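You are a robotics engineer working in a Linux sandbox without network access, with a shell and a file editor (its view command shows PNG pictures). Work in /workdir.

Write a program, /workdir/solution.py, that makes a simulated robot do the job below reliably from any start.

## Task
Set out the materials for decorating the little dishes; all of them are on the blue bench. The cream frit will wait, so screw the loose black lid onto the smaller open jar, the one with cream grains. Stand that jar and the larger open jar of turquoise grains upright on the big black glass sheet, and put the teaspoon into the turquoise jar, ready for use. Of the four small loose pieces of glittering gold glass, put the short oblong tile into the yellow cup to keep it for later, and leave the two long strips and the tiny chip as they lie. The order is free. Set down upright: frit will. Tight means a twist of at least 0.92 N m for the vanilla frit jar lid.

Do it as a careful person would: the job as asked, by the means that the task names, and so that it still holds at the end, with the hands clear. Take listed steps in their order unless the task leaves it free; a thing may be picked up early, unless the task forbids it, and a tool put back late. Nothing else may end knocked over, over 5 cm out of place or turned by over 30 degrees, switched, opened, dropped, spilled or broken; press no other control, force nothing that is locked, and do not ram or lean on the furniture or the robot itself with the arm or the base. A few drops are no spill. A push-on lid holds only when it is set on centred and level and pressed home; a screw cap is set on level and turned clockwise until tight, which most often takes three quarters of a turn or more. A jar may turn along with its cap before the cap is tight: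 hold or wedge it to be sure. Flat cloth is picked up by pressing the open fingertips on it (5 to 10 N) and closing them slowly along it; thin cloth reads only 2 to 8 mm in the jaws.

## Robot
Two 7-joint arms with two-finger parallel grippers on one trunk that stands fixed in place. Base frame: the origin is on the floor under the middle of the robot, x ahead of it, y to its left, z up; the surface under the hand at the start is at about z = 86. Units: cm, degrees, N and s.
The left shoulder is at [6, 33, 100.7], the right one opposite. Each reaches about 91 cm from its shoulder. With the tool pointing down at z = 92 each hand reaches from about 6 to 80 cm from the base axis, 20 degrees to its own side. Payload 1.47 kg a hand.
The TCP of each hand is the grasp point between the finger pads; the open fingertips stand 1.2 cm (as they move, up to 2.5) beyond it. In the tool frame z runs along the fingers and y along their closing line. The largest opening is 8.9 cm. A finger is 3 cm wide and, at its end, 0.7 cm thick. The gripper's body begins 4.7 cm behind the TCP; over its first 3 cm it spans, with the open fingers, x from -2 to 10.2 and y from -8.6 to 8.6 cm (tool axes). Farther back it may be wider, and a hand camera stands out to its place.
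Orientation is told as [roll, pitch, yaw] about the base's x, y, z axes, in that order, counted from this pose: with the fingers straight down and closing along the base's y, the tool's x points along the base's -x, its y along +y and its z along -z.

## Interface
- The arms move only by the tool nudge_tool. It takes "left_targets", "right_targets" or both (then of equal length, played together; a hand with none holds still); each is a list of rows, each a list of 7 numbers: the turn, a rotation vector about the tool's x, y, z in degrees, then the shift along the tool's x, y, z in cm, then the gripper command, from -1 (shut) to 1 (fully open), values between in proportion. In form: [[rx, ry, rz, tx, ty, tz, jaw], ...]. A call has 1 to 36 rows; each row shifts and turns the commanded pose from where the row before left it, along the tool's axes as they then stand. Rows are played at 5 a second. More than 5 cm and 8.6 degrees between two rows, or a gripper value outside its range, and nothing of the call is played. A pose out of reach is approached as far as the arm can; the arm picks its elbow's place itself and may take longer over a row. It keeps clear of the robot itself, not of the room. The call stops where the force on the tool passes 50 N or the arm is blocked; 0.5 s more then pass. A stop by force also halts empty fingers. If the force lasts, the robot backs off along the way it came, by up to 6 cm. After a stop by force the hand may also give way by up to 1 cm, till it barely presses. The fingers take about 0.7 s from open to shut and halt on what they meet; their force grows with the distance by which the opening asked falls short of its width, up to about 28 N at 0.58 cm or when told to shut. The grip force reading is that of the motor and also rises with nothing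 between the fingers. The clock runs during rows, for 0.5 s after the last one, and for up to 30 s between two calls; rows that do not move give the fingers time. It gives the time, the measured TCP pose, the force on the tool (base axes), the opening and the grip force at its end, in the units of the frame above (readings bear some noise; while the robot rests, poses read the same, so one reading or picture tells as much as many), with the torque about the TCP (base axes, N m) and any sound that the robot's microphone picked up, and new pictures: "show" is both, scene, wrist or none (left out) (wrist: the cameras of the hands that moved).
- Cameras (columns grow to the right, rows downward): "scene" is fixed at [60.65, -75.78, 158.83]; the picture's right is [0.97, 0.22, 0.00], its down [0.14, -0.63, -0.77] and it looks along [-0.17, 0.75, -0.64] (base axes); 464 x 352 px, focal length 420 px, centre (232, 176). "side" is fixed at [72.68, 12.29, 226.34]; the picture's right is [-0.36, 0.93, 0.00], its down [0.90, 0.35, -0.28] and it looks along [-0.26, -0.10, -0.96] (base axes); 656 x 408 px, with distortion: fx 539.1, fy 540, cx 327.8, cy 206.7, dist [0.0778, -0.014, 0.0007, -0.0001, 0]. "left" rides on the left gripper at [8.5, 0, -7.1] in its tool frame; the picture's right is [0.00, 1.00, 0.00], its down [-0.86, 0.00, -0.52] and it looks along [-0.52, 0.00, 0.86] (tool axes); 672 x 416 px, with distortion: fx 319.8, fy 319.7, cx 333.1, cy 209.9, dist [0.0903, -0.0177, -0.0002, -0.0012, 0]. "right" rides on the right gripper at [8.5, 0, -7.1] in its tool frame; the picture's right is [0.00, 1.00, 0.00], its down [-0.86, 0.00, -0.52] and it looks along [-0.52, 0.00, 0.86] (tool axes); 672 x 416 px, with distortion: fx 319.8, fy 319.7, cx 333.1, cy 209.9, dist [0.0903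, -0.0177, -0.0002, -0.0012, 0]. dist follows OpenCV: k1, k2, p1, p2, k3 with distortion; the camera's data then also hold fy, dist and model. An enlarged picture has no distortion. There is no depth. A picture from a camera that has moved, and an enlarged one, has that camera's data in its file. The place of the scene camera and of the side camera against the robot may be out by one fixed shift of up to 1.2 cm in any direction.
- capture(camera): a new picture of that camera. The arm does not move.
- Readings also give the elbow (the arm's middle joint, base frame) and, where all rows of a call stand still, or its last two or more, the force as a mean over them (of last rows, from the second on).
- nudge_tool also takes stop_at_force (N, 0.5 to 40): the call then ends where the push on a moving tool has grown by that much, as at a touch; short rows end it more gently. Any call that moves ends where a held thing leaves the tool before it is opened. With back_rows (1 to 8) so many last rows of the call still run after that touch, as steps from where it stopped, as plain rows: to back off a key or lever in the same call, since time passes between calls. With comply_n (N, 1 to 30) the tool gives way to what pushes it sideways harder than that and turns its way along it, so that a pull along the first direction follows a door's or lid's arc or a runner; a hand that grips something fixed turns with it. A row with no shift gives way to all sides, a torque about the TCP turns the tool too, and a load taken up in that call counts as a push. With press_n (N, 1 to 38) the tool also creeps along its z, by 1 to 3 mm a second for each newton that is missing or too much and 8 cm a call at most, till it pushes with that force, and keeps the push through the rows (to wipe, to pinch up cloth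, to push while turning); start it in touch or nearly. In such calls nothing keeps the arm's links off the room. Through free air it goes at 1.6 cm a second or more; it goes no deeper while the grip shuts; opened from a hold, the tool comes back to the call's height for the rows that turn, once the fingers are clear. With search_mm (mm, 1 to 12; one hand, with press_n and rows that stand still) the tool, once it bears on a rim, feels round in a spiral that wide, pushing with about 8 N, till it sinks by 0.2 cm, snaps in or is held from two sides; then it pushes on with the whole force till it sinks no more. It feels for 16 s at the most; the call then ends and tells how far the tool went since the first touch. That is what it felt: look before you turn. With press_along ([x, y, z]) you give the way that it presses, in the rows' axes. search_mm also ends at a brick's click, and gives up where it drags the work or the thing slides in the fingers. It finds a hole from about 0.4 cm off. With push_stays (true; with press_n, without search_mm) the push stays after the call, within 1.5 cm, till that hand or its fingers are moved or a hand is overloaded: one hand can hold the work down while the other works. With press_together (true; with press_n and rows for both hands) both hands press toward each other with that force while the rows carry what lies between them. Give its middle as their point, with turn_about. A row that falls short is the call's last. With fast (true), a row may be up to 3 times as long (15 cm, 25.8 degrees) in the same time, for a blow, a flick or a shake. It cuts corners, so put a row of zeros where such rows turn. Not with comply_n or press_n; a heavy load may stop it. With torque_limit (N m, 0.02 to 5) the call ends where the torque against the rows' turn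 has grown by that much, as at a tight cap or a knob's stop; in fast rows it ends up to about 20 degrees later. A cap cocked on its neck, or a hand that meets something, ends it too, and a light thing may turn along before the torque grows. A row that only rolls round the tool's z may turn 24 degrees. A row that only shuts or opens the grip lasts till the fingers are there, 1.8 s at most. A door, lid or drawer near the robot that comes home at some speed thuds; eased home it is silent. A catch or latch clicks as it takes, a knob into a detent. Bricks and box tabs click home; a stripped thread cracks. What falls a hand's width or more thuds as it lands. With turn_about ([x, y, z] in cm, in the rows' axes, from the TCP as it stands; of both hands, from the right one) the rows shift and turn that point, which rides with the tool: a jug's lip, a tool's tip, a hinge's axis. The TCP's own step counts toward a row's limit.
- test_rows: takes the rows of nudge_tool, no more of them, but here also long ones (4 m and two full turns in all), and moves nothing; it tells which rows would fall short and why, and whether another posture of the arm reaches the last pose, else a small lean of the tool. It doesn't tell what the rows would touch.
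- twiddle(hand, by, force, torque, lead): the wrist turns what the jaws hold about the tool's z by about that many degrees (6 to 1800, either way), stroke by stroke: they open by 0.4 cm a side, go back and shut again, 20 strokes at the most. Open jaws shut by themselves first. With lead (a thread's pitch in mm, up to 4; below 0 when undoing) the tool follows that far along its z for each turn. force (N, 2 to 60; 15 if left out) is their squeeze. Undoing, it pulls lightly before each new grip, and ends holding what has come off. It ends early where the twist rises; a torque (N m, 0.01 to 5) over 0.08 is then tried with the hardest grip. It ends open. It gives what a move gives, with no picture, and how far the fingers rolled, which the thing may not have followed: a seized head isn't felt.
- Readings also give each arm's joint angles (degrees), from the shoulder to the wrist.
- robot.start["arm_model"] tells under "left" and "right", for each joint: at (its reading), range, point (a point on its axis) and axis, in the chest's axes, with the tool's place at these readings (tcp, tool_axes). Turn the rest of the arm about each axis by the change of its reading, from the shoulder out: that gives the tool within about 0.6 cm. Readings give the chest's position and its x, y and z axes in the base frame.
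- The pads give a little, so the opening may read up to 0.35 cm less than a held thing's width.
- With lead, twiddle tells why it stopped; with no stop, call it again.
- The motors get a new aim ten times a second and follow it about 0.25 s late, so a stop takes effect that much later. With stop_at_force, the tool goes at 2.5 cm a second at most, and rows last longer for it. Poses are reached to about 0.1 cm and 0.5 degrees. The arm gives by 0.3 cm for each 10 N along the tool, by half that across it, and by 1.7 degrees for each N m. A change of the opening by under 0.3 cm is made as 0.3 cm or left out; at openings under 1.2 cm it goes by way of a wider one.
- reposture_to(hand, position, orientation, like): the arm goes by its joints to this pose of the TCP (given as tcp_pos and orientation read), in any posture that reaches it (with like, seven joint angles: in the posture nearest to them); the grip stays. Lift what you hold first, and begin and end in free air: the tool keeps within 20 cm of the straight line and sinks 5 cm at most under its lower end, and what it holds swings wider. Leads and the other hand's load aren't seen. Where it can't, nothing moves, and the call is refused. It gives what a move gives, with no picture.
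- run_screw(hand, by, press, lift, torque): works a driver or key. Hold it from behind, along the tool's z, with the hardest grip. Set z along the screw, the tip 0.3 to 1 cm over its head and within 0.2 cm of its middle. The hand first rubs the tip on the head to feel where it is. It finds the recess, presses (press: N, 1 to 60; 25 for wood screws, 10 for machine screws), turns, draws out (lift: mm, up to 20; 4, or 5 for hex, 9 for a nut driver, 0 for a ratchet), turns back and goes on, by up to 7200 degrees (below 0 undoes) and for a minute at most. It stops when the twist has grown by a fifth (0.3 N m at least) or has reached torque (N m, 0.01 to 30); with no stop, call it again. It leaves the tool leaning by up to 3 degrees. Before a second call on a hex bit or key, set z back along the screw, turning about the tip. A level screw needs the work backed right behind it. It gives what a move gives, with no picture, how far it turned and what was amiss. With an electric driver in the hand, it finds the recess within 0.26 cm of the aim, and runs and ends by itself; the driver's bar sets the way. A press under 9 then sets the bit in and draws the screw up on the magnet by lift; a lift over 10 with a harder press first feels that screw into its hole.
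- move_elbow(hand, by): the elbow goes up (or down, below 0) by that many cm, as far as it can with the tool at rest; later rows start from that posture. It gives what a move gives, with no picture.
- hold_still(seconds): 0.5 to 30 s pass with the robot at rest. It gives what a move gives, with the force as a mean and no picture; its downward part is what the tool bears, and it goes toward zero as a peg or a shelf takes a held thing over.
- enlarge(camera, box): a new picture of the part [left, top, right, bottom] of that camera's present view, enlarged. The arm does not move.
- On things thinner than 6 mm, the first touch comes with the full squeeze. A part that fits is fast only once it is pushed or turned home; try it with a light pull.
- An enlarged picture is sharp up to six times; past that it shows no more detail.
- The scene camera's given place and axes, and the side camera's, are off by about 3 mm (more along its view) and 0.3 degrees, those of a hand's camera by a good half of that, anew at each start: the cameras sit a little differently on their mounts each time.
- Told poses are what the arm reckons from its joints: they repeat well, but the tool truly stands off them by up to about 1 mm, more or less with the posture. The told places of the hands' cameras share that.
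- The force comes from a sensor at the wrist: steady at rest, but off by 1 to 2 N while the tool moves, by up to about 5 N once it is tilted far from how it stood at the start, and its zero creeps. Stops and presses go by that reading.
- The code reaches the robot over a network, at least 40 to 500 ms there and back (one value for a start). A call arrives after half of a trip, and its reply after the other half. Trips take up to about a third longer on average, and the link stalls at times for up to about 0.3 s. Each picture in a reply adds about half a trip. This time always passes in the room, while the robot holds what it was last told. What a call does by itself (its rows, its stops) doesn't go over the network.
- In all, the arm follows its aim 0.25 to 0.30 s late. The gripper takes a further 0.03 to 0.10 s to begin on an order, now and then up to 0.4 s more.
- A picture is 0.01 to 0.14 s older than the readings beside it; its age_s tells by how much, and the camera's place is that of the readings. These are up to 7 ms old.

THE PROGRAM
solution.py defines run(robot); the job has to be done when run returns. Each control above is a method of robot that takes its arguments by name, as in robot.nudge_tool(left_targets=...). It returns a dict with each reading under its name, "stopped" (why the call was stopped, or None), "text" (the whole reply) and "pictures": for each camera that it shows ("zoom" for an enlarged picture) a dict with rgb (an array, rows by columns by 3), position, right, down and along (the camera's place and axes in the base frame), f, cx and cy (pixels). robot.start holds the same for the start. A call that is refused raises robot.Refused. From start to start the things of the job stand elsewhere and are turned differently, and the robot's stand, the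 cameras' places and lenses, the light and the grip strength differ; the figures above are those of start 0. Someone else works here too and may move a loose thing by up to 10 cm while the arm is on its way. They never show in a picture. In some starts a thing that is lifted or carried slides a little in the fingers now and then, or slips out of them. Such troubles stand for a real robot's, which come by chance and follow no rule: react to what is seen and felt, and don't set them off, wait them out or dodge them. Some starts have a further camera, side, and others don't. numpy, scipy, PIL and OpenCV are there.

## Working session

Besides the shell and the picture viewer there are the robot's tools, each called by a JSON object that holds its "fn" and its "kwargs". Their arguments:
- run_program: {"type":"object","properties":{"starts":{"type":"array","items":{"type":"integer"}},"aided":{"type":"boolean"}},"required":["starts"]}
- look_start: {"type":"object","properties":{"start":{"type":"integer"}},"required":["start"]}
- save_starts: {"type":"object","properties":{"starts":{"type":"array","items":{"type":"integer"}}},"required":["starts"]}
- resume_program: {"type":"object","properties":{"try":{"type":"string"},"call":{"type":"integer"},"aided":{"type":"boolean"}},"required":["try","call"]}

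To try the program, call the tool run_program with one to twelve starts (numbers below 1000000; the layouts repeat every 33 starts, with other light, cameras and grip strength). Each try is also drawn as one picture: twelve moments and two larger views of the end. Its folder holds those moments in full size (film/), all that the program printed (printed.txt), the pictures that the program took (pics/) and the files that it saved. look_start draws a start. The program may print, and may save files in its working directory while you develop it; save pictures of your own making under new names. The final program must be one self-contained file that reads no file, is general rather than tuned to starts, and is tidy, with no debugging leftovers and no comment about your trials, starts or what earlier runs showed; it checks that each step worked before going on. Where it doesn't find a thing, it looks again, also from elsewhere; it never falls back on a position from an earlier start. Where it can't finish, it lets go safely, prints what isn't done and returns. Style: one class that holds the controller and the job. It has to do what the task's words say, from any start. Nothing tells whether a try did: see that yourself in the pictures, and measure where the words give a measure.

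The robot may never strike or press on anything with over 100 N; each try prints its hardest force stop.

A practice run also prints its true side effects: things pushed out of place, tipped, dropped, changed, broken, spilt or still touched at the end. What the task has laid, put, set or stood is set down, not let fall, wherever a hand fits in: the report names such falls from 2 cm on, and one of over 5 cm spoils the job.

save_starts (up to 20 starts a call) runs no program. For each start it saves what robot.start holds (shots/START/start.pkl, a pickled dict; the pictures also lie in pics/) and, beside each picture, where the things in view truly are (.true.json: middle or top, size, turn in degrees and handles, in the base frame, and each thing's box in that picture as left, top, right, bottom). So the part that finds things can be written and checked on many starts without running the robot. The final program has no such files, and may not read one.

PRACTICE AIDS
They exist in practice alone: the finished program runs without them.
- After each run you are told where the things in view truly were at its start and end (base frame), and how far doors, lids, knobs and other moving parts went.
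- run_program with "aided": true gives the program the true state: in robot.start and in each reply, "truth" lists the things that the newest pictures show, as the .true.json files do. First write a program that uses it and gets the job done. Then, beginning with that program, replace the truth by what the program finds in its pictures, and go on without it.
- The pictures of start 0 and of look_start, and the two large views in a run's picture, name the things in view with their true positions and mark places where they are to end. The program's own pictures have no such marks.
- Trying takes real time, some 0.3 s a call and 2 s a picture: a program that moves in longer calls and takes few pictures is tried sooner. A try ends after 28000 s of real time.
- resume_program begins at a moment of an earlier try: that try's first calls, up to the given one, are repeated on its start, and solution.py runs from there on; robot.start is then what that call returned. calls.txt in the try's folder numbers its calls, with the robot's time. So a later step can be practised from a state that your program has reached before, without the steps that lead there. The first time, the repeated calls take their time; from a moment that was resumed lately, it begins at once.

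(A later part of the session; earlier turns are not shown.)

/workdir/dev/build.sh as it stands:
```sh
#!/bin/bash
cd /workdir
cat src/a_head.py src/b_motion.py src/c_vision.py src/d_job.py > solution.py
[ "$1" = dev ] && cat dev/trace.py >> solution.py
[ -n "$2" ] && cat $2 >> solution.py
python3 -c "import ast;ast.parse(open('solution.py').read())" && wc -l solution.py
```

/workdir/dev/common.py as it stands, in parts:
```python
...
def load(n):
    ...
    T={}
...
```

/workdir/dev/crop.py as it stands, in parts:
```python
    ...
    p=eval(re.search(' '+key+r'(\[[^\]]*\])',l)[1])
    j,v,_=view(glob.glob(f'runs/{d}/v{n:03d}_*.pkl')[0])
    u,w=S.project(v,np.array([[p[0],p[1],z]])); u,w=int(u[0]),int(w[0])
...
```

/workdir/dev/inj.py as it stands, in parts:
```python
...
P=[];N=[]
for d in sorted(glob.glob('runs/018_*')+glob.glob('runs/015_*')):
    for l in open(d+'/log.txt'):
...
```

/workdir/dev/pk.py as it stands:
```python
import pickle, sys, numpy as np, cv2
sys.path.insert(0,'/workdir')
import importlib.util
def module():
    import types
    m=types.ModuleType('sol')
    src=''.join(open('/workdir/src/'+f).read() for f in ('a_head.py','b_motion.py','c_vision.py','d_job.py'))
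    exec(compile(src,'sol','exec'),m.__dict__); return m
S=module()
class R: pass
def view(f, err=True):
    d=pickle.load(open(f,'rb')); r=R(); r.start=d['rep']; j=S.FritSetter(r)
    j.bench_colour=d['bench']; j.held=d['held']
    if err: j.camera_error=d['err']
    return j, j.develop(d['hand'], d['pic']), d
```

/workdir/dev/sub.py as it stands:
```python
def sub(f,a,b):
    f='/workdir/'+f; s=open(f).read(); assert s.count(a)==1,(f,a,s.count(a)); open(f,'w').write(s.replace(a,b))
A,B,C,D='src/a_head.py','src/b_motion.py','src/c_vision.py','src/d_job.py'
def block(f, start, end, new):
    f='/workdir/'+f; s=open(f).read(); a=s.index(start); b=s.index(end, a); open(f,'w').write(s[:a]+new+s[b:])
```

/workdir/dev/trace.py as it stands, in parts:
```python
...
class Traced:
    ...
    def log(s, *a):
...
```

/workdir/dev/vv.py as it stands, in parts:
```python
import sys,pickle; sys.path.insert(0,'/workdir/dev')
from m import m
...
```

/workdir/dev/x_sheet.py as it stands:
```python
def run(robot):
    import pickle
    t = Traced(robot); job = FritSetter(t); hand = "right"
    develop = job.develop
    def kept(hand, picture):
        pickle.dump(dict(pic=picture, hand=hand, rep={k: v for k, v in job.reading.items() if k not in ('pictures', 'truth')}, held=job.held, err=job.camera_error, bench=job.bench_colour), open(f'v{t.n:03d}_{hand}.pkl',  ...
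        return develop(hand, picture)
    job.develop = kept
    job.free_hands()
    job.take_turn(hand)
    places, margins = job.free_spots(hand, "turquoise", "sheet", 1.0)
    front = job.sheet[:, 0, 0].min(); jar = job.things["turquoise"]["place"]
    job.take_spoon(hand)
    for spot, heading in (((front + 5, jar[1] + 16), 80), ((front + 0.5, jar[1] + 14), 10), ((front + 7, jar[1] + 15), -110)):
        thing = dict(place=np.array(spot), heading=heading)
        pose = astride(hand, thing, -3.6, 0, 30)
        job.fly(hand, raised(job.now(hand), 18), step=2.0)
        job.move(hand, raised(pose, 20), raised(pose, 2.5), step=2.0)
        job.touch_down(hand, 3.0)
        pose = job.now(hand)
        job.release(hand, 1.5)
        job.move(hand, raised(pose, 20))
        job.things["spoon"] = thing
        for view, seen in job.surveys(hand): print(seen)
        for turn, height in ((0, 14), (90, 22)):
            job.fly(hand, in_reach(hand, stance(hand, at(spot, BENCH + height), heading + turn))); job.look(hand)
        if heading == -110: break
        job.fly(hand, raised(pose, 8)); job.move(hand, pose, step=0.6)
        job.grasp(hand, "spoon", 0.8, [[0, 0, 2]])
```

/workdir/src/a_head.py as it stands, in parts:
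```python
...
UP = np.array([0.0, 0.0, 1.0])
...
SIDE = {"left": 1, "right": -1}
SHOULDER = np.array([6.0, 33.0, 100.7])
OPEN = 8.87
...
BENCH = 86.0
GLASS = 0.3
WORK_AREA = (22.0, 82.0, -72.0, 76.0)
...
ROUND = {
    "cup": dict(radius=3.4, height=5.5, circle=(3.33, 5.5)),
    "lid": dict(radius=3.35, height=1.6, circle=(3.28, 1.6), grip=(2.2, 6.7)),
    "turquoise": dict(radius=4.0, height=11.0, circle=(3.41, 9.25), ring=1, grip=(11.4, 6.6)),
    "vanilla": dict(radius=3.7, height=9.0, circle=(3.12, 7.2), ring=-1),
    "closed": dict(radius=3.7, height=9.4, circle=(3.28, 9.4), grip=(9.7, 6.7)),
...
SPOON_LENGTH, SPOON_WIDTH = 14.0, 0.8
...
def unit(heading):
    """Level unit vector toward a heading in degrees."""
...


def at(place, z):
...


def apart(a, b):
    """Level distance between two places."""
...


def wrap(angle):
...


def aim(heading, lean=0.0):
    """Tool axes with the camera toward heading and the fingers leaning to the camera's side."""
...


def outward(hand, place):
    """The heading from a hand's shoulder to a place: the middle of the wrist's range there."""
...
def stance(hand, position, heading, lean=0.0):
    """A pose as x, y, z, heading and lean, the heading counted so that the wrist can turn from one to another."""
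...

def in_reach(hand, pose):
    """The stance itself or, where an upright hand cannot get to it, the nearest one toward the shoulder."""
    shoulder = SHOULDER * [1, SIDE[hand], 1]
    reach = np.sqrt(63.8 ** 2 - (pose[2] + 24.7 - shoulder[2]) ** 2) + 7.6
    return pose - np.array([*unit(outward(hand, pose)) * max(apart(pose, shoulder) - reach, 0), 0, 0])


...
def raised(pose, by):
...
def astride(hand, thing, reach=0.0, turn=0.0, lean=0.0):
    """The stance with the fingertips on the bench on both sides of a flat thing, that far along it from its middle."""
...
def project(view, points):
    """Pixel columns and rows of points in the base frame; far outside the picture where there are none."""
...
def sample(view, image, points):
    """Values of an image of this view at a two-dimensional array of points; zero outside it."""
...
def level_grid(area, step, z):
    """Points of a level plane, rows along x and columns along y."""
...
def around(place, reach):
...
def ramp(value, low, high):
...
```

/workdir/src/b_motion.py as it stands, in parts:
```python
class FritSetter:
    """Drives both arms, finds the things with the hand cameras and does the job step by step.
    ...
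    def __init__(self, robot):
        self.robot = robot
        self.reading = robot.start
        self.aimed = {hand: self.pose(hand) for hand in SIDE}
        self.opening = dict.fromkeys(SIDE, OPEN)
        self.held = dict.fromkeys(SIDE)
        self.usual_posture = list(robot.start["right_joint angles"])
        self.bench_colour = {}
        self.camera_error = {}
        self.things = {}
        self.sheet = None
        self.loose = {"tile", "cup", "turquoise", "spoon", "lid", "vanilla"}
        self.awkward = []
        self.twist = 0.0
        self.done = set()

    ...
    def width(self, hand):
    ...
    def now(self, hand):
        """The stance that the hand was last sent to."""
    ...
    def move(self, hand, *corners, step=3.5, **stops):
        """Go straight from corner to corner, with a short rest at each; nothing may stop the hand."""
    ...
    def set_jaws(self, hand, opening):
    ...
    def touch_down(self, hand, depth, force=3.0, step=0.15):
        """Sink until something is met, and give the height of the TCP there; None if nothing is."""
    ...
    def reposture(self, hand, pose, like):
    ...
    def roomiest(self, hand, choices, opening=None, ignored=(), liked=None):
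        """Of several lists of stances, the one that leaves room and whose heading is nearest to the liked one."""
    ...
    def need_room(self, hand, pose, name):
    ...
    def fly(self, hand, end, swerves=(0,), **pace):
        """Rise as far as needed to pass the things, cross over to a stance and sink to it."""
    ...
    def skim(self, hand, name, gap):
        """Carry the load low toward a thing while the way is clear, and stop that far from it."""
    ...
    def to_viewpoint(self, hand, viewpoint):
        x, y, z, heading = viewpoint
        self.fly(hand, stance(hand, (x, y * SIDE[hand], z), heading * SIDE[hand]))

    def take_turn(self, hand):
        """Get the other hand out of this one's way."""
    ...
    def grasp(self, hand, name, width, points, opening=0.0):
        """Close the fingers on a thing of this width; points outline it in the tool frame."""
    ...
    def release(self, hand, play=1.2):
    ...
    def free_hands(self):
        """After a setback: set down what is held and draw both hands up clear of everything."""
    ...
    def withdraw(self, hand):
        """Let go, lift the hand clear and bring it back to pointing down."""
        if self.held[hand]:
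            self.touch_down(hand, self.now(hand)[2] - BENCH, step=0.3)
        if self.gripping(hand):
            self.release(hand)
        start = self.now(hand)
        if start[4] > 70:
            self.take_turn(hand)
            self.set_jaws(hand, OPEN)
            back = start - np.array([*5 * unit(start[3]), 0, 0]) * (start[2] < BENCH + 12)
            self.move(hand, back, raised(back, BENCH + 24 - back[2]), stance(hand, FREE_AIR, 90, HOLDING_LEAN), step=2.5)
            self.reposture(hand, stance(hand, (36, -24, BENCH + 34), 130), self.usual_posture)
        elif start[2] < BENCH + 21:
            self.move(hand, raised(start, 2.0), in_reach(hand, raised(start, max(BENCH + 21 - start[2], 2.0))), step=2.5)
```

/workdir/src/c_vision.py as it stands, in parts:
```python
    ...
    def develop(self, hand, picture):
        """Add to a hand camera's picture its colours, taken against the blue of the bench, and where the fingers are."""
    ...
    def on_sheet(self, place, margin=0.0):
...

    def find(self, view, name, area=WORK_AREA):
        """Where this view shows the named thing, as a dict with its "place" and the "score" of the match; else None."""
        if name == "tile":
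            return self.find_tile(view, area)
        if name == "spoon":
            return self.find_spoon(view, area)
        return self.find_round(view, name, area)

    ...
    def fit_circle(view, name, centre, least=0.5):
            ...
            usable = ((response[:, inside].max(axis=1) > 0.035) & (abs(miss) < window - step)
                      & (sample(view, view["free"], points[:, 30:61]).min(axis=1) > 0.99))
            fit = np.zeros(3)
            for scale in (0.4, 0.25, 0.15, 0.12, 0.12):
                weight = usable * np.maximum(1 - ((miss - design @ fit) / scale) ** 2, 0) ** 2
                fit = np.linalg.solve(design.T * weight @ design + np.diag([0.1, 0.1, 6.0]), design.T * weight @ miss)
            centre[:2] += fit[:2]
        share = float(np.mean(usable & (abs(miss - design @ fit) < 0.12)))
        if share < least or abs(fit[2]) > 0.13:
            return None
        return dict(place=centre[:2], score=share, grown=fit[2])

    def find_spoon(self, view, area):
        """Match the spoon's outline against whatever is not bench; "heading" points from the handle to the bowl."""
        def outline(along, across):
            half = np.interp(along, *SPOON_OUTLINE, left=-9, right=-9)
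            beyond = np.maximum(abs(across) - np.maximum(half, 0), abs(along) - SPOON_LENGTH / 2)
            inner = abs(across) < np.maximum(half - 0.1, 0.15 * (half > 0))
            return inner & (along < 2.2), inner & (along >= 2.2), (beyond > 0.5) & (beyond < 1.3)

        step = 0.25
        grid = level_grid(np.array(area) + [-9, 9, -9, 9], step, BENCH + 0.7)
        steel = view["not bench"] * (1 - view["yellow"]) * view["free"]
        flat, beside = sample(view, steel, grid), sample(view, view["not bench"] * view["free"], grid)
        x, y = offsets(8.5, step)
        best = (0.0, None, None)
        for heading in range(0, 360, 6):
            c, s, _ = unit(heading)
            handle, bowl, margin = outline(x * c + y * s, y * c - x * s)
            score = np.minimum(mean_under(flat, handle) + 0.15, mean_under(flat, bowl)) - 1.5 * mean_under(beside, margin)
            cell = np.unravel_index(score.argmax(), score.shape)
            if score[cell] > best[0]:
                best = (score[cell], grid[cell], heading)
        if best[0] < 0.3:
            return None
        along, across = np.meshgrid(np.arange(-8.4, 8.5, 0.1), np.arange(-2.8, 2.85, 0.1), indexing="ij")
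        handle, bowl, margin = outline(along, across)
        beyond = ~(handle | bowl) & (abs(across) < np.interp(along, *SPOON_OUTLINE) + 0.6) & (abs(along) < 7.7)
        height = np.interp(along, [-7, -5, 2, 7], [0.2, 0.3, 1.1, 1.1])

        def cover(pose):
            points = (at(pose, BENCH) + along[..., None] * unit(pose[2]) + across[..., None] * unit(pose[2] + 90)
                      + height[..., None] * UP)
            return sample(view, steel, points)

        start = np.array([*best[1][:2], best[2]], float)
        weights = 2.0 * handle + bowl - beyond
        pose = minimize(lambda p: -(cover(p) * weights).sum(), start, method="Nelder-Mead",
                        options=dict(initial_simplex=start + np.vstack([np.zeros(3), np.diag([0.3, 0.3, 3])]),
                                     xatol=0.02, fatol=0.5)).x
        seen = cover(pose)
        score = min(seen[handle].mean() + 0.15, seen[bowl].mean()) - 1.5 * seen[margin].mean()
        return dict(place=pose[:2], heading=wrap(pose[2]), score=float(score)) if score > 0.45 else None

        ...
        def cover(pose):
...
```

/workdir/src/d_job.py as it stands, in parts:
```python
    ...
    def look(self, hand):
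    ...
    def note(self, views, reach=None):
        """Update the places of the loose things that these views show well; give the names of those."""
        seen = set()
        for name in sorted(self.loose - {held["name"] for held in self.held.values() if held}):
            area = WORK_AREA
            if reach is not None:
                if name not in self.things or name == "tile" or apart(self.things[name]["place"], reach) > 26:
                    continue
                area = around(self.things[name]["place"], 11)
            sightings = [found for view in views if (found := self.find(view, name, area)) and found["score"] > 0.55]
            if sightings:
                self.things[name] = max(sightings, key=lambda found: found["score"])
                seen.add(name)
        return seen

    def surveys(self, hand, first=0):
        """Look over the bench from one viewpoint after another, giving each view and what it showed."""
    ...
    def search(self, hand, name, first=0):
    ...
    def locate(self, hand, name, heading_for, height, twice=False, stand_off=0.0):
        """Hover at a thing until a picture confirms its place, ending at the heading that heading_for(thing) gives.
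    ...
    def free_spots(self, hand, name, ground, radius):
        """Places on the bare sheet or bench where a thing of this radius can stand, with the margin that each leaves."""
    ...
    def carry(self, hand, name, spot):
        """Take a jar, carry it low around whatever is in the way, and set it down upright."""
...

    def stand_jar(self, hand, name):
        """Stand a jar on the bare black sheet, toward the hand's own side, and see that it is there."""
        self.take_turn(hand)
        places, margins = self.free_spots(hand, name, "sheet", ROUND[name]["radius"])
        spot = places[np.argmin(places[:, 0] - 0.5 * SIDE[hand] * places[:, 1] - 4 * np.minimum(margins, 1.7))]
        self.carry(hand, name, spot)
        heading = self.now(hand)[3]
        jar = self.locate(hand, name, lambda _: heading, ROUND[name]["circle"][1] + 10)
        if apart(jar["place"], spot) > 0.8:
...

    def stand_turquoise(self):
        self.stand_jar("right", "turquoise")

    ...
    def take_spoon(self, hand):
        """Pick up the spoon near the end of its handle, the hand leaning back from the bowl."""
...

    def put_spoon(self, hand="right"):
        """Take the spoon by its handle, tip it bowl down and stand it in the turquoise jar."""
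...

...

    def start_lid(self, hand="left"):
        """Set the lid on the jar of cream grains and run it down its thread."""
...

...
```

```bash
cd /workdir && python - <<'E'
s=open('dev/x_sheet.py').read()
a=s.index('    front = job.sheet')
s=s[:a]+'''    front = job.sheet[:, 0, 0].min(); jar = (job.things.get("turquoise") or job.search(hand, "turquoise"))["place"]
    for attempt in range(4):
      try:
        job.take_spoon(hand)
        for spot, heading in (((front + 5, jar[1] + 16), 80), ((front + 0.5, jar[1] + 14), 10), ((front + 7, jar[1] + 15), -110)):
            thing = dict(place=np.array(spot), heading=heading)
            pose = astride(hand, thing, -3.6, 0, 30)
            job.fly(hand, raised(pose, 2.5), step=2.0)
            job.touch_down(hand, 3.0)
            pose = job.now(hand)
            job.release(hand, 1.5)
            job.move(hand, raised(pose, 18))
            job.things["spoon"] = thing
            for view, seen in job.surveys(hand): print(seen)
            for turn, height in ((0, 14), (90, 22)):
                job.fly(hand, in_reach(hand, stance(hand, at(spot, BENCH + height), heading + turn))); job.look(hand)
            if heading == -110: return
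            job.things["spoon"] = thing
            job.fly(hand, raised(pose, 8)); job.move(hand, pose, step=0.6)
            job.grasp(hand, "spoon", 0.8, [[0, 0, 2]])
            job.move(hand, raised(pose, 2), step=0.6)
      except RuntimeError as e:
        print(e); job.free_hands()
'''
open('dev/x_sheet.py','w').write(s)
E
dev/build.sh dev dev/x_sheet.py
```

```text
1181 solution.py
```

{"fn": "resume_program", "kwargs": {"try": "018_start44", "call": 44, "aided": true}}

```text
start 44: the program ran to its end; ended at 341 s after 65 calls; force stops 0; side effects: none; picture: runs/021_start44/film.png
truly, at the start (base frame, cm): dichroic glass tile middle [66.3, 18.7, 86.4], turned -123.0 degrees; frit cup middle [43.3, 57.3, 88.8], turned -158.0 degrees; vanilla frit jar middle [30.1, 9.1, 90.5], turned -54.0 degrees; big black glass sheet middle [66.4, 4.3, 86.1], turned -90.0 degrees; turquoise frit jar middle [40.2, -5.1, 91.5], turned -50.0 degrees; teaspoon middle [33.2, -25.4, 86.7], turned 66.0 degrees; vanilla frit jar lid middle [41.0, 19.0, 86.8], turned -90.0 degrees
truly, at the end (base frame, cm): dichroic glass tile middle [43.3, 57.7, 86.5], turned -125.0 degrees; frit cup middle [43.2, 57.3, 88.8], turned -158.0 degrees; vanilla frit jar middle [30.1, 9.1, 90.5], turned -54.0 degrees; big black glass sheet middle [66.4, 4.3, 86.1], turned -90.0 degrees; turquoise frit jar middle [59.0, -10.3, 91.8], turned -51.0 degrees; teaspoon middle [58.6, 6.3, 87.0], turned 79.0 degrees; fused white glass blank middle [57.2, -65.5, 86.3], turned -92.0 degrees; black glass square middle [58.5, -52.5, 86.1], turned -89.0 degrees; kiln door middle [70.1, -86.9, 114.5], turned to 0.0 degrees (shut 0.0, open 110.0); kiln power switch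 middle [67.3, -73.5, 92.6], turned to -13.0 degrees (shut -13.0, open 13.0); kiln-washed dish mould middle [57.5, -80.0, 87.1], turned -90.0 degrees; clear glass strip middle [65.0, 64.5, 86.9], turned -87.0 degrees
truly, parts that move: kiln door turns from 0 (shut) to 110 (open) degrees: 0 at the start, 0 to 0 on the way, 0 at the end; kiln power switch turns from -13 (shut) to 13 (open) degrees: -13 at the start, -13 to -13 on the way, -13 at the end
{'vanilla', 'tile', 'lid'}
{'turquoise'}
{'turquoise', 'lid'}
set()
the fingers missed the spoon
the spoon is nowhere to be seen
the spoon is nowhere to be seen
the spoon is nowhere to be seen
```

{"fn": "resume_program", "kwargs": {"try": "018_start46", "call": 52, "aided": true}}

```text
start 46: the program ran to its end; ended at 350 s after 70 calls; force stops 0; side effects: none; picture: runs/022_start46/film.png
truly, at the start (base frame, cm): dichroic glass tile middle [71.3, 18.7, 86.4], turned -123.0 degrees; frit cup middle [35.4, 29.8, 88.8], turned -40.0 degrees; vanilla frit jar middle [37.4, 9.0, 90.5], turned -30.0 degrees; big black glass sheet middle [71.4, 4.3, 86.1], turned -90.0 degrees; turquoise frit jar middle [34.7, -8.7, 91.5], turned 18.0 degrees; teaspoon middle [37.4, -35.9, 86.7], turned -126.0 degrees
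truly, at the end (base frame, cm): dichroic glass tile middle [35.3, 29.6, 86.5], turned -127.0 degrees; frit cup middle [35.4, 29.9, 88.8], turned -40.0 degrees; vanilla frit jar middle [37.4, 9.0, 90.5], turned -30.0 degrees; big black glass sheet middle [71.4, 4.3, 86.1], turned -90.0 degrees; turquoise frit jar middle [63.9, -9.9, 91.8], turned 17.0 degrees; teaspoon middle [63.1, 5.9, 87.0], turned 80.0 degrees; fused white glass blank middle [62.2, -65.5, 86.3], turned -92.0 degrees; black glass square middle [63.5, -52.5, 86.1], turned -89.0 degrees
{'tile', 'lid', 'vanilla'}
set()
{'lid', 'turquoise'}
set()
the fingers missed the spoon
the spoon is nowhere to be seen
the spoon is nowhere to be seen
the spoon is nowhere to be seen
```

```bash
cd /workdir && for d in 021_start44 022_start46; do grep " capture " runs/$d/log.txt | sed -e 's/capture.*spn/spn/' | cut -c1-80 | head -12; done; python - <<'E'
import sys,glob,re,numpy as np,cv2
sys.path.insert(0,'dev')
from pk import S,view
tiles=[]
for d,p in (('021_start44',(58.6,6.3)),('022_start46',(63.1,5.9))):
    for l in open(f'runs/{d}/log.txt'):
        m=re.search(r'spn(\[[^\]]*\])',l)
        if ' capture ' in l and m and abs(eval(m[1])[1]-p[1])<1 and len(tiles)<(6 if d<'022' else 12):
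            j,v,_=view(glob.glob(f'runs/{d}/v{int(l.split()[0]):03d}_*.pkl')[0])
            g=S.level_grid(S.around(p,11),0.08,86.8)
            tiles.append(np.uint8(S.sample(v,v['rgb'],g))[::-1,::-1])
while len(tiles)%4: tiles.append(tiles[0]*0)
cv2.imwrite('/tmp/v/a.png',np.vstack([np.hstack(tiles[i:i+4]) for i in range(0,len(tiles),4)])[...,::-1])
E
```

```text
4 free_spots>surveys spn[33.2,-25.4,86.7]/66/0
8 take_spoon>locate>sight spn[33.2,-25.4,86.7]/66/0
10 take_spoon>locate>sight spn[33.2,-25.4,86.7]/66/0
22 surveys spn[58.6,6.3,87.0]/79/5
24 surveys spn[58.6,6.3,87.0]/79/5
26 surveys spn[58.6,6.3,87.0]/79/5
28 surveys spn[58.6,6.3,87.0]/79/5
30  spn[58.6,6.3,87.0]/79/5 lid[41.0,19.0,86.8]/-90/0
32  spn[58.6,6.3,87.0]/79/5 lid[41.0,19.0,86.8]/-90/0
41 locate>search>surveys spn[58.6,6.3,87.0]/79/5
43 locate>search>surveys spn[58.6,6.3,87.0]/79/5
45 locate>search>surveys spn[58.6,6.3,87.0]/79/5
4 free_spots>surveys spn[37.4,-35.9,86.7]/-126/0
5 search>surveys spn[37.4,-35.9,86.7]/-126/0
7 search>surveys spn[37.4,-35.9,86.7]/-126/0
9 search>surveys spn[37.4,-35.9,86.7]/-126/0 lid[46.0,19.0,86.8]/-90/0
12 take_spoon>locate>sight spn[37.4,-35.9,86.7]/-126/0
14 take_spoon>locate>sight spn[37.4,-35.9,86.7]/-126/0
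27 surveys spn[63.1,5.9,87.0]/80/5
29 surveys spn[63.1,5.9,87.0]/80/5
31 surveys spn[63.1,5.9,87.0]/80/5 lid[46.0,19.0,86.8]/-90/0
33 surveys spn[63.1,5.9,87.0]/80/5
35  spn[63.1,5.9,87.0]/80/5 lid[46.0,19.0,86.8]/-90/0
37  spn[63.1,5.9,87.0]/80/5 lid[46.0,19.0,86.8]/-90/0
```

View /tmp/v/a.png

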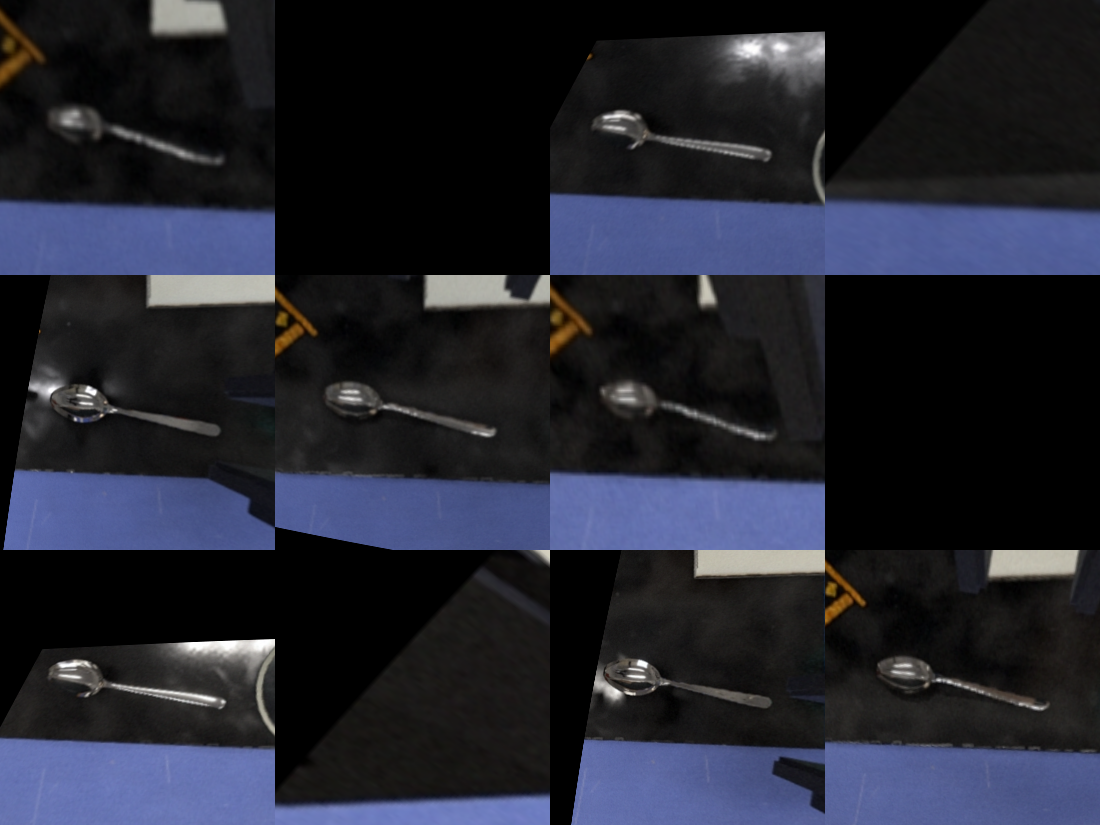

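```bash
cd /workdir && cp -r src src_018 && nproc && python - <<'E'
import sys; sys.path.insert(0,'/workdir/dev')
from sub import *
sub(C,'''        """Match the spoon's outline against whatever is not bench; "heading" points from the handle to the bowl."""''',
'''        """Match the spoon's outline against what stands out from the ground; "heading" points from the handle to the bowl."""''')
sub(C,'''        steel = view["not bench"] * (1 - view["yellow"]) * view["free"]
        flat, beside = sample(view, steel, grid), sample(view, view["not bench"] * view["free"], grid)
''','''        window = 2 * int(3.2 * view["f"] / (view["position"][2] - BENCH)) + 1
        light = np.uint8(np.clip(150 + 50 * np.log(view["colour"][..., 1]), 0, 255))
        contrast = ramp(cv2.absdiff(light, cv2.medianBlur(light, window)) / 50, 0.2, 0.45)
        odd = np.where(cv2.medianBlur(np.uint8(255 * view["not bench"]), window) > 200, contrast, view["not bench"])
        steel = odd * (1 - view["yellow"]) * view["free"]
        bare = (1 - odd) * view["free"] + 0.6 * (1 - view["free"])
        flat, beside = sample(view, steel, grid), 1 - sample(view, bare, grid)
''')
sub(C,'''        def cover(pose):
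            points = (at(pose, BENCH) + along[..., None] * unit(pose[2]) + across[..., None] * unit(pose[2] + 90)
                      + height[..., None] * UP)
            return sample(view, steel, points)
''','''        def cover(pose, image=steel):
            points = (at(pose, BENCH) + along[..., None] * unit(pose[2]) + across[..., None] * unit(pose[2] + 90)
                      + height[..., None] * UP)
            return sample(view, image, points)
''')
sub(C,"- 1.5 * seen[margin].mean()","- 1.5 * (1 - cover(pose, bare)[margin].mean())")
E
cat > dev/spn.py <<'E'
import sys,glob,re,pickle,numpy as np,cv2,types,os
os.environ['OMP_NUM_THREADS']='1'; cv2.setNumThreads(1)
sys.path.insert(0,'/workdir/dev')
from multiprocessing import Pool
def module(d):
    m=types.ModuleType('sol'); exec(compile(''.join(open(f'/workdir/{d}/'+f).read() for f in ('a_head.py','b_motion.py','c_vision.py','d_job.py')),'sol','exec'),m.__dict__); return m
S=module(sys.argv[1])
class R: pass
jobs=[]
for d in sorted(glob.glob('runs/018_*')+glob.glob('runs/015_*')+glob.glob('runs/02[12]_*')):
    caps=[l for l in open(d+'/log.txt') if ' capture ' in l]
    sp=[re.search(r'spn(\[[^\]]*\])/(-?\d+)',l) for l in caps]
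    last=next((m for m in sp if m),None)
    if d[5:8]<'020':
        for h in ('left','right'): jobs.append((d+f'/v000_{h}.pkl',eval(last[1]),int(last[2]),'start'))
    seen=set()
    for l,m in zip(caps,sp):
        last=m or last; n=int(l.split()[0]); p=eval(last[1])
        kind='survey' if 'surveys' in l else 'close' if ('take_spoon' in l or d[5:8]>'020') else None
        if kind and p[2]<88 and (d[5:8]<'020' or n<50):
            jobs.append((glob.glob(d+f'/v{n:03d}_*.pkl')[0],p,int(last[2]),kind+('S' if 86.9<p[2] else '')))
def work(a):
    f,p,yaw,kind=a
    d=pickle.load(open(f,'rb')); r=R(); r.start=d['rep']; j=S.FritSetter(r); j.bench_colour=d['bench']; j.camera_error=d['err']
    v=j.develop(d['hand'],d['pic'])
    g=j.find(v,'spoon',S.around(p,12) if 'close' in kind else S.WORK_AREA)
    if not g: return (kind,None,0,f,0)
    e=g['place']-p[:2]
    return (kind,np.hypot(*e)<1.5,round(g['score'],2),f[5:-4],round(float(e@S.unit(yaw+90)[:2]),2),round(float(S.wrap(g['heading']-yaw)),1))
with Pool(os.cpu_count()) as P: res=P.map(work,jobs)
for kind in ('start','survey','close','surveyS','closeS'):
    r=[x for x in res if x[0]==kind]; t=[x for x in r if x[1]]; f=sorted([(x[2],x[3]) for x in r if x[1] is not None and not x[1]])[::-1]
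    print(kind,len(r),'true',len(t),'>.55:',sum(x[2]>.55 for x in t),np.percentile([x[2] for x in t],[0,5,25,50]) if t else '', 'across',np.percentile([abs(x[4]) for x in t],[50,100]) if t else '','ang',np.percentile([abs(x[5]) for x in t],[50,100]) if t else '')
    print('    false',len(f),f[:6])
E
time python dev/spn.py src_018; time python dev/spn.py src
```

```text
2
start 48 true 26 >.55: 26 [0.56   0.76   0.8525 0.94  ] across [0.11 0.38] ang [0.4 1.5]
    false 17 [(0.66, '018_start48/v000_right'), (0.64, '018_start47/v000_left'), (0.64, '015_start6/v000_left'), (0.56, '015_start31/v000_left'), (0.49, '018_start52/v000_left'), (0.49, '018_start44/v000_left')]
survey 170 true 61 >.55: 60 [0.55 0.75 0.8  0.94] across [0.09 0.41] ang [0.5 2. ]
    false 4 [(0.54, '018_start48/v025_left'), (0.49, '018_start48/v031_left'), (0.48, '018_start48/v009_left'), (0.46, '018_start48/v042_left')]
close 24 true 24 >.55: 24 [0.74   0.7515 0.95   0.97  ] across [0.12 0.22] ang [0.55 2.3 ]
    false 0 []
surveyS 14 true 0 >.55: 0  across  ang 
    false 3 [(0.5, '022_start46/v027_right'), (0.47, '022_start46/v046_right'), (0.45, '021_start44/v022_right')]
closeS 4 true 0 >.55: 0  across  ang 
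    false 0 []
start 48 true 23 >.55: 23 [0.66  0.689 0.905 0.94 ] across [0.11 0.38] ang [0.4 0.8]
    false 20 [(0.59, '018_start54/v000_left'), (0.57, '018_start52/v000_left'), (0.56, '018_start43/v000_left'), (0.55, '018_start47/v000_left'), (0.55, '018_start44/v000_left'), (0.55, '015_start4/v000_left')]
survey 170 true 39 >.55: 38 [0.53  0.626 0.925 0.95 ] across [0.15 0.41] ang [0.5 2. ]
    false 61 [(0.67, '018_start47/v080_left'), (0.65, '018_start47/v028_left'), (0.58, '022_start46/v009_right'), (0.57, '015_start7/v101_right'), (0.56, '018_start46/v010_left'), (0.56, '018_start43/v044_left')]
close 24 true 24 >.55: 23 [0.5   0.588 0.95  0.97 ] across [0.12 0.22] ang [0.6 1.4]
    false 0 []
surveyS 14 true 5 >.55: 5 [0.66  0.666 0.69  0.71 ] across [0.16 0.31] ang [2.7 3.5]
    false 8 [(0.65, '021_start44/v028_right'), (0.63, '022_start46/v033_right'), (0.63, '021_start44/v047_right'), (0.6, '021_start44/v022_right'), (0.59, '022_start46/v046_right'), (0.49, '021_start44/v043_right')]
closeS 4 true 1 >.55: 1 [0.72 0.72 0.72 0.72] across [0.02 0.02] ang [1.3 1.3]
    false 1 [(0.47, '022_start46/v037_right')]
real	2m51.689s
user	5m36.168s
sys	0m0.569s

real	2m57.976s
user	5m46.387s
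sys	0m1.895s
```

```bash
cd /workdir && cat > /tmp/t.py <<'E'
import sys,glob,re,numpy as np,cv2
sys.path.insert(0,'/workdir/dev')
from pk import S,view
tiles=[]
for f in ('021_start44/v030_right','021_start44/v032_right','022_start46/v035_right','022_start46/v037_right','021_start44/v022_right','022_start46/v033_right','018_start47/v080_left','018_start46/v010_left'):
    j,v,_=view('runs/'+f+'.pkl')
    window = 2 * int(3.2 * v["f"] / (v["position"][2] - 86)) + 1
    light = np.uint8(np.clip(150 + 50 * np.log(v["colour"][..., 1]), 0, 255))
    contrast = S.ramp(cv2.absdiff(light, cv2.medianBlur(light, window)) / 50, 0.2, 0.45)
    odd = np.where(cv2.medianBlur(np.uint8(255 * v["not bench"]), window) > 200, contrast, v["not bench"])*v['free']
    g=j.find(v,'spoon'); print(f,g)
    im=np.uint8(0.5*v['rgb']+127*odd[...,None]*np.array([1,0.3,0.3])).copy()
    if g:
        u,w=S.project(v,np.array([S.at(g['place'],86.7)+k*S.unit(g['heading']) for k in (-7,7)])); cv2.line(im,(int(u[0]),int(w[0])),(int(u[1]),int(w[1])),(0,255,0),1)
    tiles.append(cv2.resize(im,None,fx=.75,fy=.75,interpolation=cv2.INTER_AREA))
cv2.imwrite('/tmp/v/a.png',np.vstack([np.hstack(tiles[i:i+2]) for i in range(0,len(tiles),2)])[...,::-1])
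E
python /tmp/t.py
```

```text
021_start44/v030_right None
021_start44/v032_right {'place': array([58.61390811,  6.4910287 ]), 'heading': np.float64(77.74490419637476), 'score': 0.7218912839889526}
022_start46/v035_right None
022_start46/v037_right None
021_start44/v022_right {'place': array([ 57.74489885, -58.30253791]), 'heading': np.float64(-46.51091361271165), 'score': 0.6043581962585449}
022_start46/v033_right {'place': array([ 20.32043901, -33.5301898 ]), 'heading': np.float64(-85.6091864434784), 'score': 0.631271481513977}
018_start47/v080_left {'place': array([20.1320311 , 32.78681013]), 'heading': np.float64(84.2225743240623), 'score': 0.6685634851455688}
018_start46/v010_left {'place': array([24.22518344, 28.88881246]), 'heading': np.float64(91.49508438969235), 'score': 0.5552869439125061}
```

View /tmp/v/a.png

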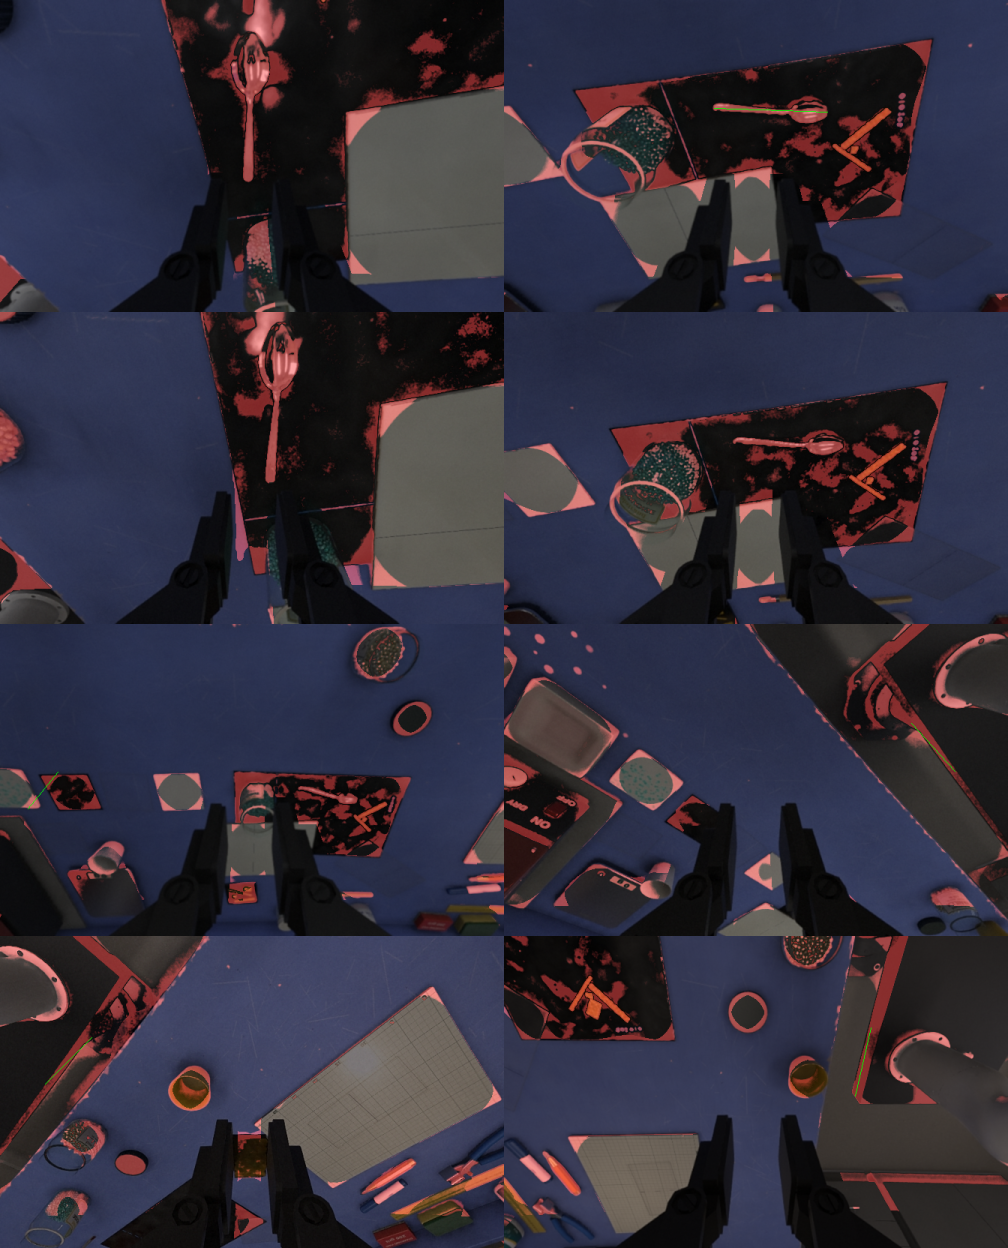

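```bash
cd /workdir && cp src_018/c_vision.py src/c_vision.py && python - <<'E'
import sys; sys.path.insert(0,'/workdir/dev')
from sub import *
sub(C,'''    def find_spoon(self, view, area):
        """Match the spoon's outline against whatever is not bench; "heading" points from the handle to the bowl."""
''','''    def find_spoon(self, view, area):
        """Look for the spoon as something that is not bench, and on the black sheet as something bright."""
        matches = [self.match_spoon(view, area, view["not bench"])]
        if self.sheet is not None:
            (x0, y0), (x1, y1) = self.sheet.min(axis=(0, 1)) - 5, self.sheet.max(axis=(0, 1)) + 5
            area = (max(area[0], x0), min(area[1], x1), max(area[2], y0), min(area[3], y1))
            if area[0] < area[1] and area[2] < area[3]:
                centimetre = view["f"] / (view["position"][2] - BENCH)
                light = np.uint8(np.clip(150 + 50 * np.log(view["colour"][..., 1]), 0, 255))
                bright = ramp(cv2.subtract(light, cv2.medianBlur(light, 2 * int(3.2 * centimetre) + 1)) / 50, 0.3, 0.6)
                bright = cv2.morphologyEx(np.float32(bright), cv2.MORPH_CLOSE, np.ones((int(0.7 * centimetre),) * 2))
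                sheet = cv2.medianBlur(np.uint8(255 * view["not bench"]), 2 * int(3.2 * centimetre) + 1) > 128
                matches.append(self.match_spoon(view, area, np.where(sheet, bright, view["not bench"])))
        return max(filter(None, matches), key=lambda match: match["score"], default=None)

    @staticmethod
    def match_spoon(view, area, odd):
        """Match the spoon's outline against what is odd in the view; "heading" points from the handle to the bowl."""
''')
sub(C,'''        steel = view["not bench"] * (1 - view["yellow"]) * view["free"]
        flat, beside = sample(view, steel, grid), sample(view, view["not bench"] * view["free"], grid)
''','''        steel = odd * (1 - view["yellow"]) * view["free"]
        other = odd * view["free"] + 0.4 * (1 - view["free"])
        flat, beside = sample(view, steel, grid), sample(view, other, grid)
''')
sub(C,'''        def cover(pose):
            points = (at(pose, BENCH) + along[..., None] * unit(pose[2]) + across[..., None] * unit(pose[2] + 90)
                      + height[..., None] * UP)
            return sample(view, steel, points)
''','''        def cover(pose, image=steel):
            points = (at(pose, BENCH) + along[..., None] * unit(pose[2]) + across[..., None] * unit(pose[2] + 90)
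                      + height[..., None] * UP)
            return sample(view, image, points)
''')
sub(C,"- 1.5 * seen[margin].mean()","- 1.5 * cover(pose, other)[margin].mean()")
s=open('dev/spn.py').read()
s=s.replace("    v=j.develop(","    if 'start' not in kind:\n        sx,sy=SH[int(re.search(r'start(\\d+)',f)[1])%33]; j.sheet=np.float32([[[sx-13.85,sy-20]],[[sx+13.85,sy-20]],[[sx+13.85,sy+20]],[[sx-13.85,sy+20]]])\n    v=j.develop(")
s=s.replace("class R: pass","""class R: pass
import json
SH={}
for k in range(33):
    for f in glob.glob(f'shots/{k}/pics/*.true.json')+glob.glob(f'shots/{k}/*.true.json'):
        t=json.load(open(f)); t=t if isinstance(t,list) else t.get('things',t)
        for x in t:
            if x['name']=='big black glass sheet': SH[k]=x['centre'][:2]
    SH.setdefault(k,(68,0))""")
open('dev/spn.py','w').write(s)
E
time python dev/spn.py src
```

```text
start 48 true 26 >.55: 26 [0.56   0.76   0.8525 0.94  ] across [0.11 0.38] ang [0.4 1.5]
    false 19 [(0.64, '018_start47/v000_left'), (0.64, '015_start6/v000_left'), (0.56, '018_start48/v000_right'), (0.56, '015_start31/v000_left'), (0.49, '018_start52/v000_left'), (0.49, '018_start44/v000_left')]
survey 170 true 62 >.55: 62 [0.59   0.6645 0.8    0.94  ] across [0.09 0.47] ang [0.55 2.1 ]
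    false 23 [(0.53, '018_start48/v025_left'), (0.5, '015_start16/v067_left'), (0.49, '018_start48/v031_left'), (0.49, '015_start16/v063_left'), (0.49, '015_start16/v059_left'), (0.49, '015_start16/v055_left')]
close 24 true 24 >.55: 24 [0.74   0.7515 0.9475 0.97  ] across [0.12 0.22] ang [0.55 2.3 ]
    false 0 []
surveyS 14 true 7 >.55: 7 [0.78  0.78  0.795 0.82 ] across [0.09 0.42] ang [2.7 3.7]
    false 0 []
closeS 4 true 4 >.55: 4 [0.58  0.586 0.61  0.735] across [0.085 0.09 ] ang [1.8 2.6]
    false 0 []
real	3m29.532s
user	6m46.481s
sys	0m0.423s
```

```bash
cd /workdir && python - <<'E'
import sys; sys.path.insert(0,'/workdir/dev')
from sub import *
# --- head
sub(A,'''circle=(3.33, 5.5)''','''circle=(3.38, 5.5)''')
sub(A,'''def in_reach(hand, pose):
    """The stance itself or, where an upright hand cannot get to it, the nearest one toward the shoulder."""
    shoulder = SHOULDER * [1, SIDE[hand], 1]
    reach = np.sqrt(63.8 ** 2 - (pose[2] + 24.7 - shoulder[2]) ** 2) + 7.6
    return pose - np.array([*unit(outward(hand, pose)) * max(apart(pose, shoulder) - reach, 0), 0, 0])
''','''def overreach(hand, position):
    """How far a position lies beyond the reach of an upright hand."""
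    shoulder = SHOULDER * [1, SIDE[hand], 1]
    return apart(position, shoulder) - np.sqrt(63.8 ** 2 - (position[2] + 24.7 - shoulder[2]) ** 2) - 7.6


def in_reach(hand, pose):
    """The stance itself or, where an upright hand cannot get to it, the nearest one toward the shoulder."""
    return pose - np.array([*unit(outward(hand, pose)) * max(overreach(hand, pose), 0), 0, 0])
''')
# --- motion
sub(B,'''self.usual_posture = list(robot.start["right_joint angles"])''','''self.usual_posture = {hand: list(robot.start[hand + "_joint angles"]) for hand in SIDE}''')
sub(B,'''130), self.usual_posture)''','''130), self.usual_posture[hand])''')
sub(B,'''        x, y, z, heading = viewpoint
        self.fly(hand, stance(hand, (x, y * SIDE[hand], z), heading * SIDE[hand]))
''','''        """Go to a viewpoint; high up, unwind an arm whose shoulder has wandered toward the end of its range."""
        x, y, z, heading = viewpoint
        pose = stance(hand, (x, y * SIDE[hand], z), heading * SIDE[hand])
        self.fly(hand, pose)
        if z >= BENCH + 34 and not self.held[hand] and np.abs(self.reading[hand + "_joint angles"][:3]).max() > 110:
            self.reposture(hand, pose, self.usual_posture[hand])
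''')
# --- vision
sub(C,'''abs(fit[2]) > 0.13:''','''abs(fit[2]) > 0.17:''')
sub(C,'''        return dict(place=centre[:2], score=share, grown=fit[2])''','''        return dict(place=centre[:2], score=share)''')
sub(C,'''    def find(self, view, name, area=WORK_AREA):''','''    @staticmethod
    def shows_handle_in(jar):
        """Whether the two edges of a handle lean out over the jar's rim, on the side away from the camera."""
        view = jar["view"]
        colour = np.log(view["colour"] + 0.1)
        along, across = np.meshgrid(np.arange(1.0, 3.9, 0.05), np.arange(-0.6, 0.61, 0.05), indexing="ij")
        away = np.degrees(np.arctan2(*(jar["place"] - view["position"][:2])[::-1]))
        for heading in away + np.arange(-48, 49, 3):
            rim = at(jar["place"], BENCH + GLASS + ROUND["turquoise"]["height"]) + 2.8 * unit(heading)
            points = rim + along[..., None] * (0.31 * unit(heading) + 0.95 * UP) + across[..., None] * unit(heading + 90)
            strip = gaussian_filter1d(sample(view, colour, points), 3, axis=0)
            lengthwise, crosswise = ((slope ** 2).sum(axis=2) for slope in np.gradient(strip, axis=(0, 1)))
            edge = ((crosswise - 4 * lengthwise) / (crosswise + 4 * lengthwise + 0.001)).mean(axis=0)
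            if min(edge[across[0] < -0.2].max(), edge[across[0] > 0.2].max()) > 0.45:
                return True
        return False

    def find(self, view, name, area=WORK_AREA):''')
# --- job
sub(D,'''            sightings = [found for view in views if (found := self.find(view, name, area)) and found["score"] > 0.55]''',
'''            least = 0.66 if name == "spoon" else 0.55
            sightings = [found for view in views if (found := self.find(view, name, area)) and found["score"] > least]''')
block(D,'    def stand_jar(','    def stand_turquoise','''    def stands_on_sheet(self, name):
        return name in self.things and self.on_sheet(self.things[name]["place"], ROUND[name]["radius"] - 0.3)

    def stand_jar(self, hand, name):
        """Stand a jar on the bare black sheet, toward the hand's own side, and see that it is there."""
        self.take_turn(hand)
        places, margins = self.free_spots(hand, name, "sheet", ROUND[name]["radius"])
        if not self.stands_on_sheet(name):
            beyond = np.array([overreach(hand, at(place, BENCH + ROUND[name]["grip"][0] + 3)) > 0 for place in places])
            cost = places[:, 0] - 0.5 * SIDE[hand] * places[:, 1] - 4 * np.minimum(margins, 1.7) + 100 * beyond
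            self.carry(hand, name, places[cost.argmin()])
        self.locate(hand, name, lambda _: self.now(hand)[3], ROUND[name]["circle"][1] + 10)
        if not self.stands_on_sheet(name):
            raise RuntimeError(f"the {name} jar does not stand on the sheet")

''')
block(D,'    def put_spoon(','    def start_lid','''    def spoon_is_in_jar(self, hand, heading):
        """Look into the turquoise jar from one side after another until the spoon's handle is seen."""
        self.set_jaws(hand, OPEN)
        for turn in (0, 40, -40, 110, 180, -110):
            if self.shows_handle_in(self.locate(hand, "turquoise", lambda _: heading + turn, 24.0)):
                self.loose.discard("spoon")
                break
        return "spoon" not in self.loose

    def put_spoon(self, hand="right"):
        """Take the spoon by its handle, tip it bowl down and stand it in the turquoise jar."""
        self.take_turn(hand)
        if "spoon" not in self.things and not any("spoon" in seen for _, seen in self.surveys(hand)):
            if self.spoon_is_in_jar(hand, 0.0):
                return
        self.take_spoon(hand)
        spoon = self.held[hand]
        self.skim(hand, "turquoise", 14.0)

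        def dipped(jar, heading, height):
            return stance(hand, at(jar["place"], BENCH + height) - aim(heading, -50) @ spoon["points"][-1], heading, -50)

        def beside_jar(jar):
            choices = [[dipped(jar, outward(hand, jar["place"]) + turn, 2.0)] for turn in (-130, -110, -90, 90, 110, 130)]
            return self.roomiest(hand, choices, ignored=("turquoise",))[0][3]

        jar = self.locate(hand, "turquoise", beside_jar, 19.5)
        if not self.stands_on_sheet("turquoise"):
            self.done.discard(self.stand_turquoise)
            raise RuntimeError("the turquoise jar is no longer on the sheet")
        heading = self.now(hand)[3]
        self.need_room(hand, dipped(jar, heading, 2.0), "turquoise")
        self.fly(hand, dipped(jar, heading, 13.0), step=2.5)
        self.move(hand, dipped(jar, heading, 8.0), step=0.5, stop_at_force=2.0)
        # With its bowl this deep in the jar, the spoon may turn or slide in the fingers.
        self.held[hand] = None
        self.touch_down(hand, 3.0, force=2.0, step=0.5) or self.touch_down(hand, 4.6, force=2.0, step=0.2)
        if self.width(hand) > SPOON_WIDTH - 0.3 and self.now(hand)[2] > dipped(jar, heading, 4.5)[2]:
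            self.held[hand] = spoon
            raise RuntimeError("the spoon did not get down into the jar")
        self.set_jaws(hand, SPOON_WIDTH + 0.8)
        self.things.pop("spoon")
        pose = self.now(hand)
        self.move(hand, pose - np.array([*8 * aim(*pose[3:])[:, 2], 0, 0]), step=1.0)
        self.withdraw(hand)
        if not self.spoon_is_in_jar(hand, heading):
            raise RuntimeError("the spoon is not seen in the jar")

''')
E
grep -n "grown" src/*.py dev/trace.py; dev/build.sh dev
```

```text
src/c_vision.py:26:            grown = np.array(box) + np.tile([-0.25, 0.25], 3)
src/c_vision.py:27:            pixels = np.column_stack(project(view, position + box_points(grown, 0.8) @ axes.T))
1202 solution.py
```

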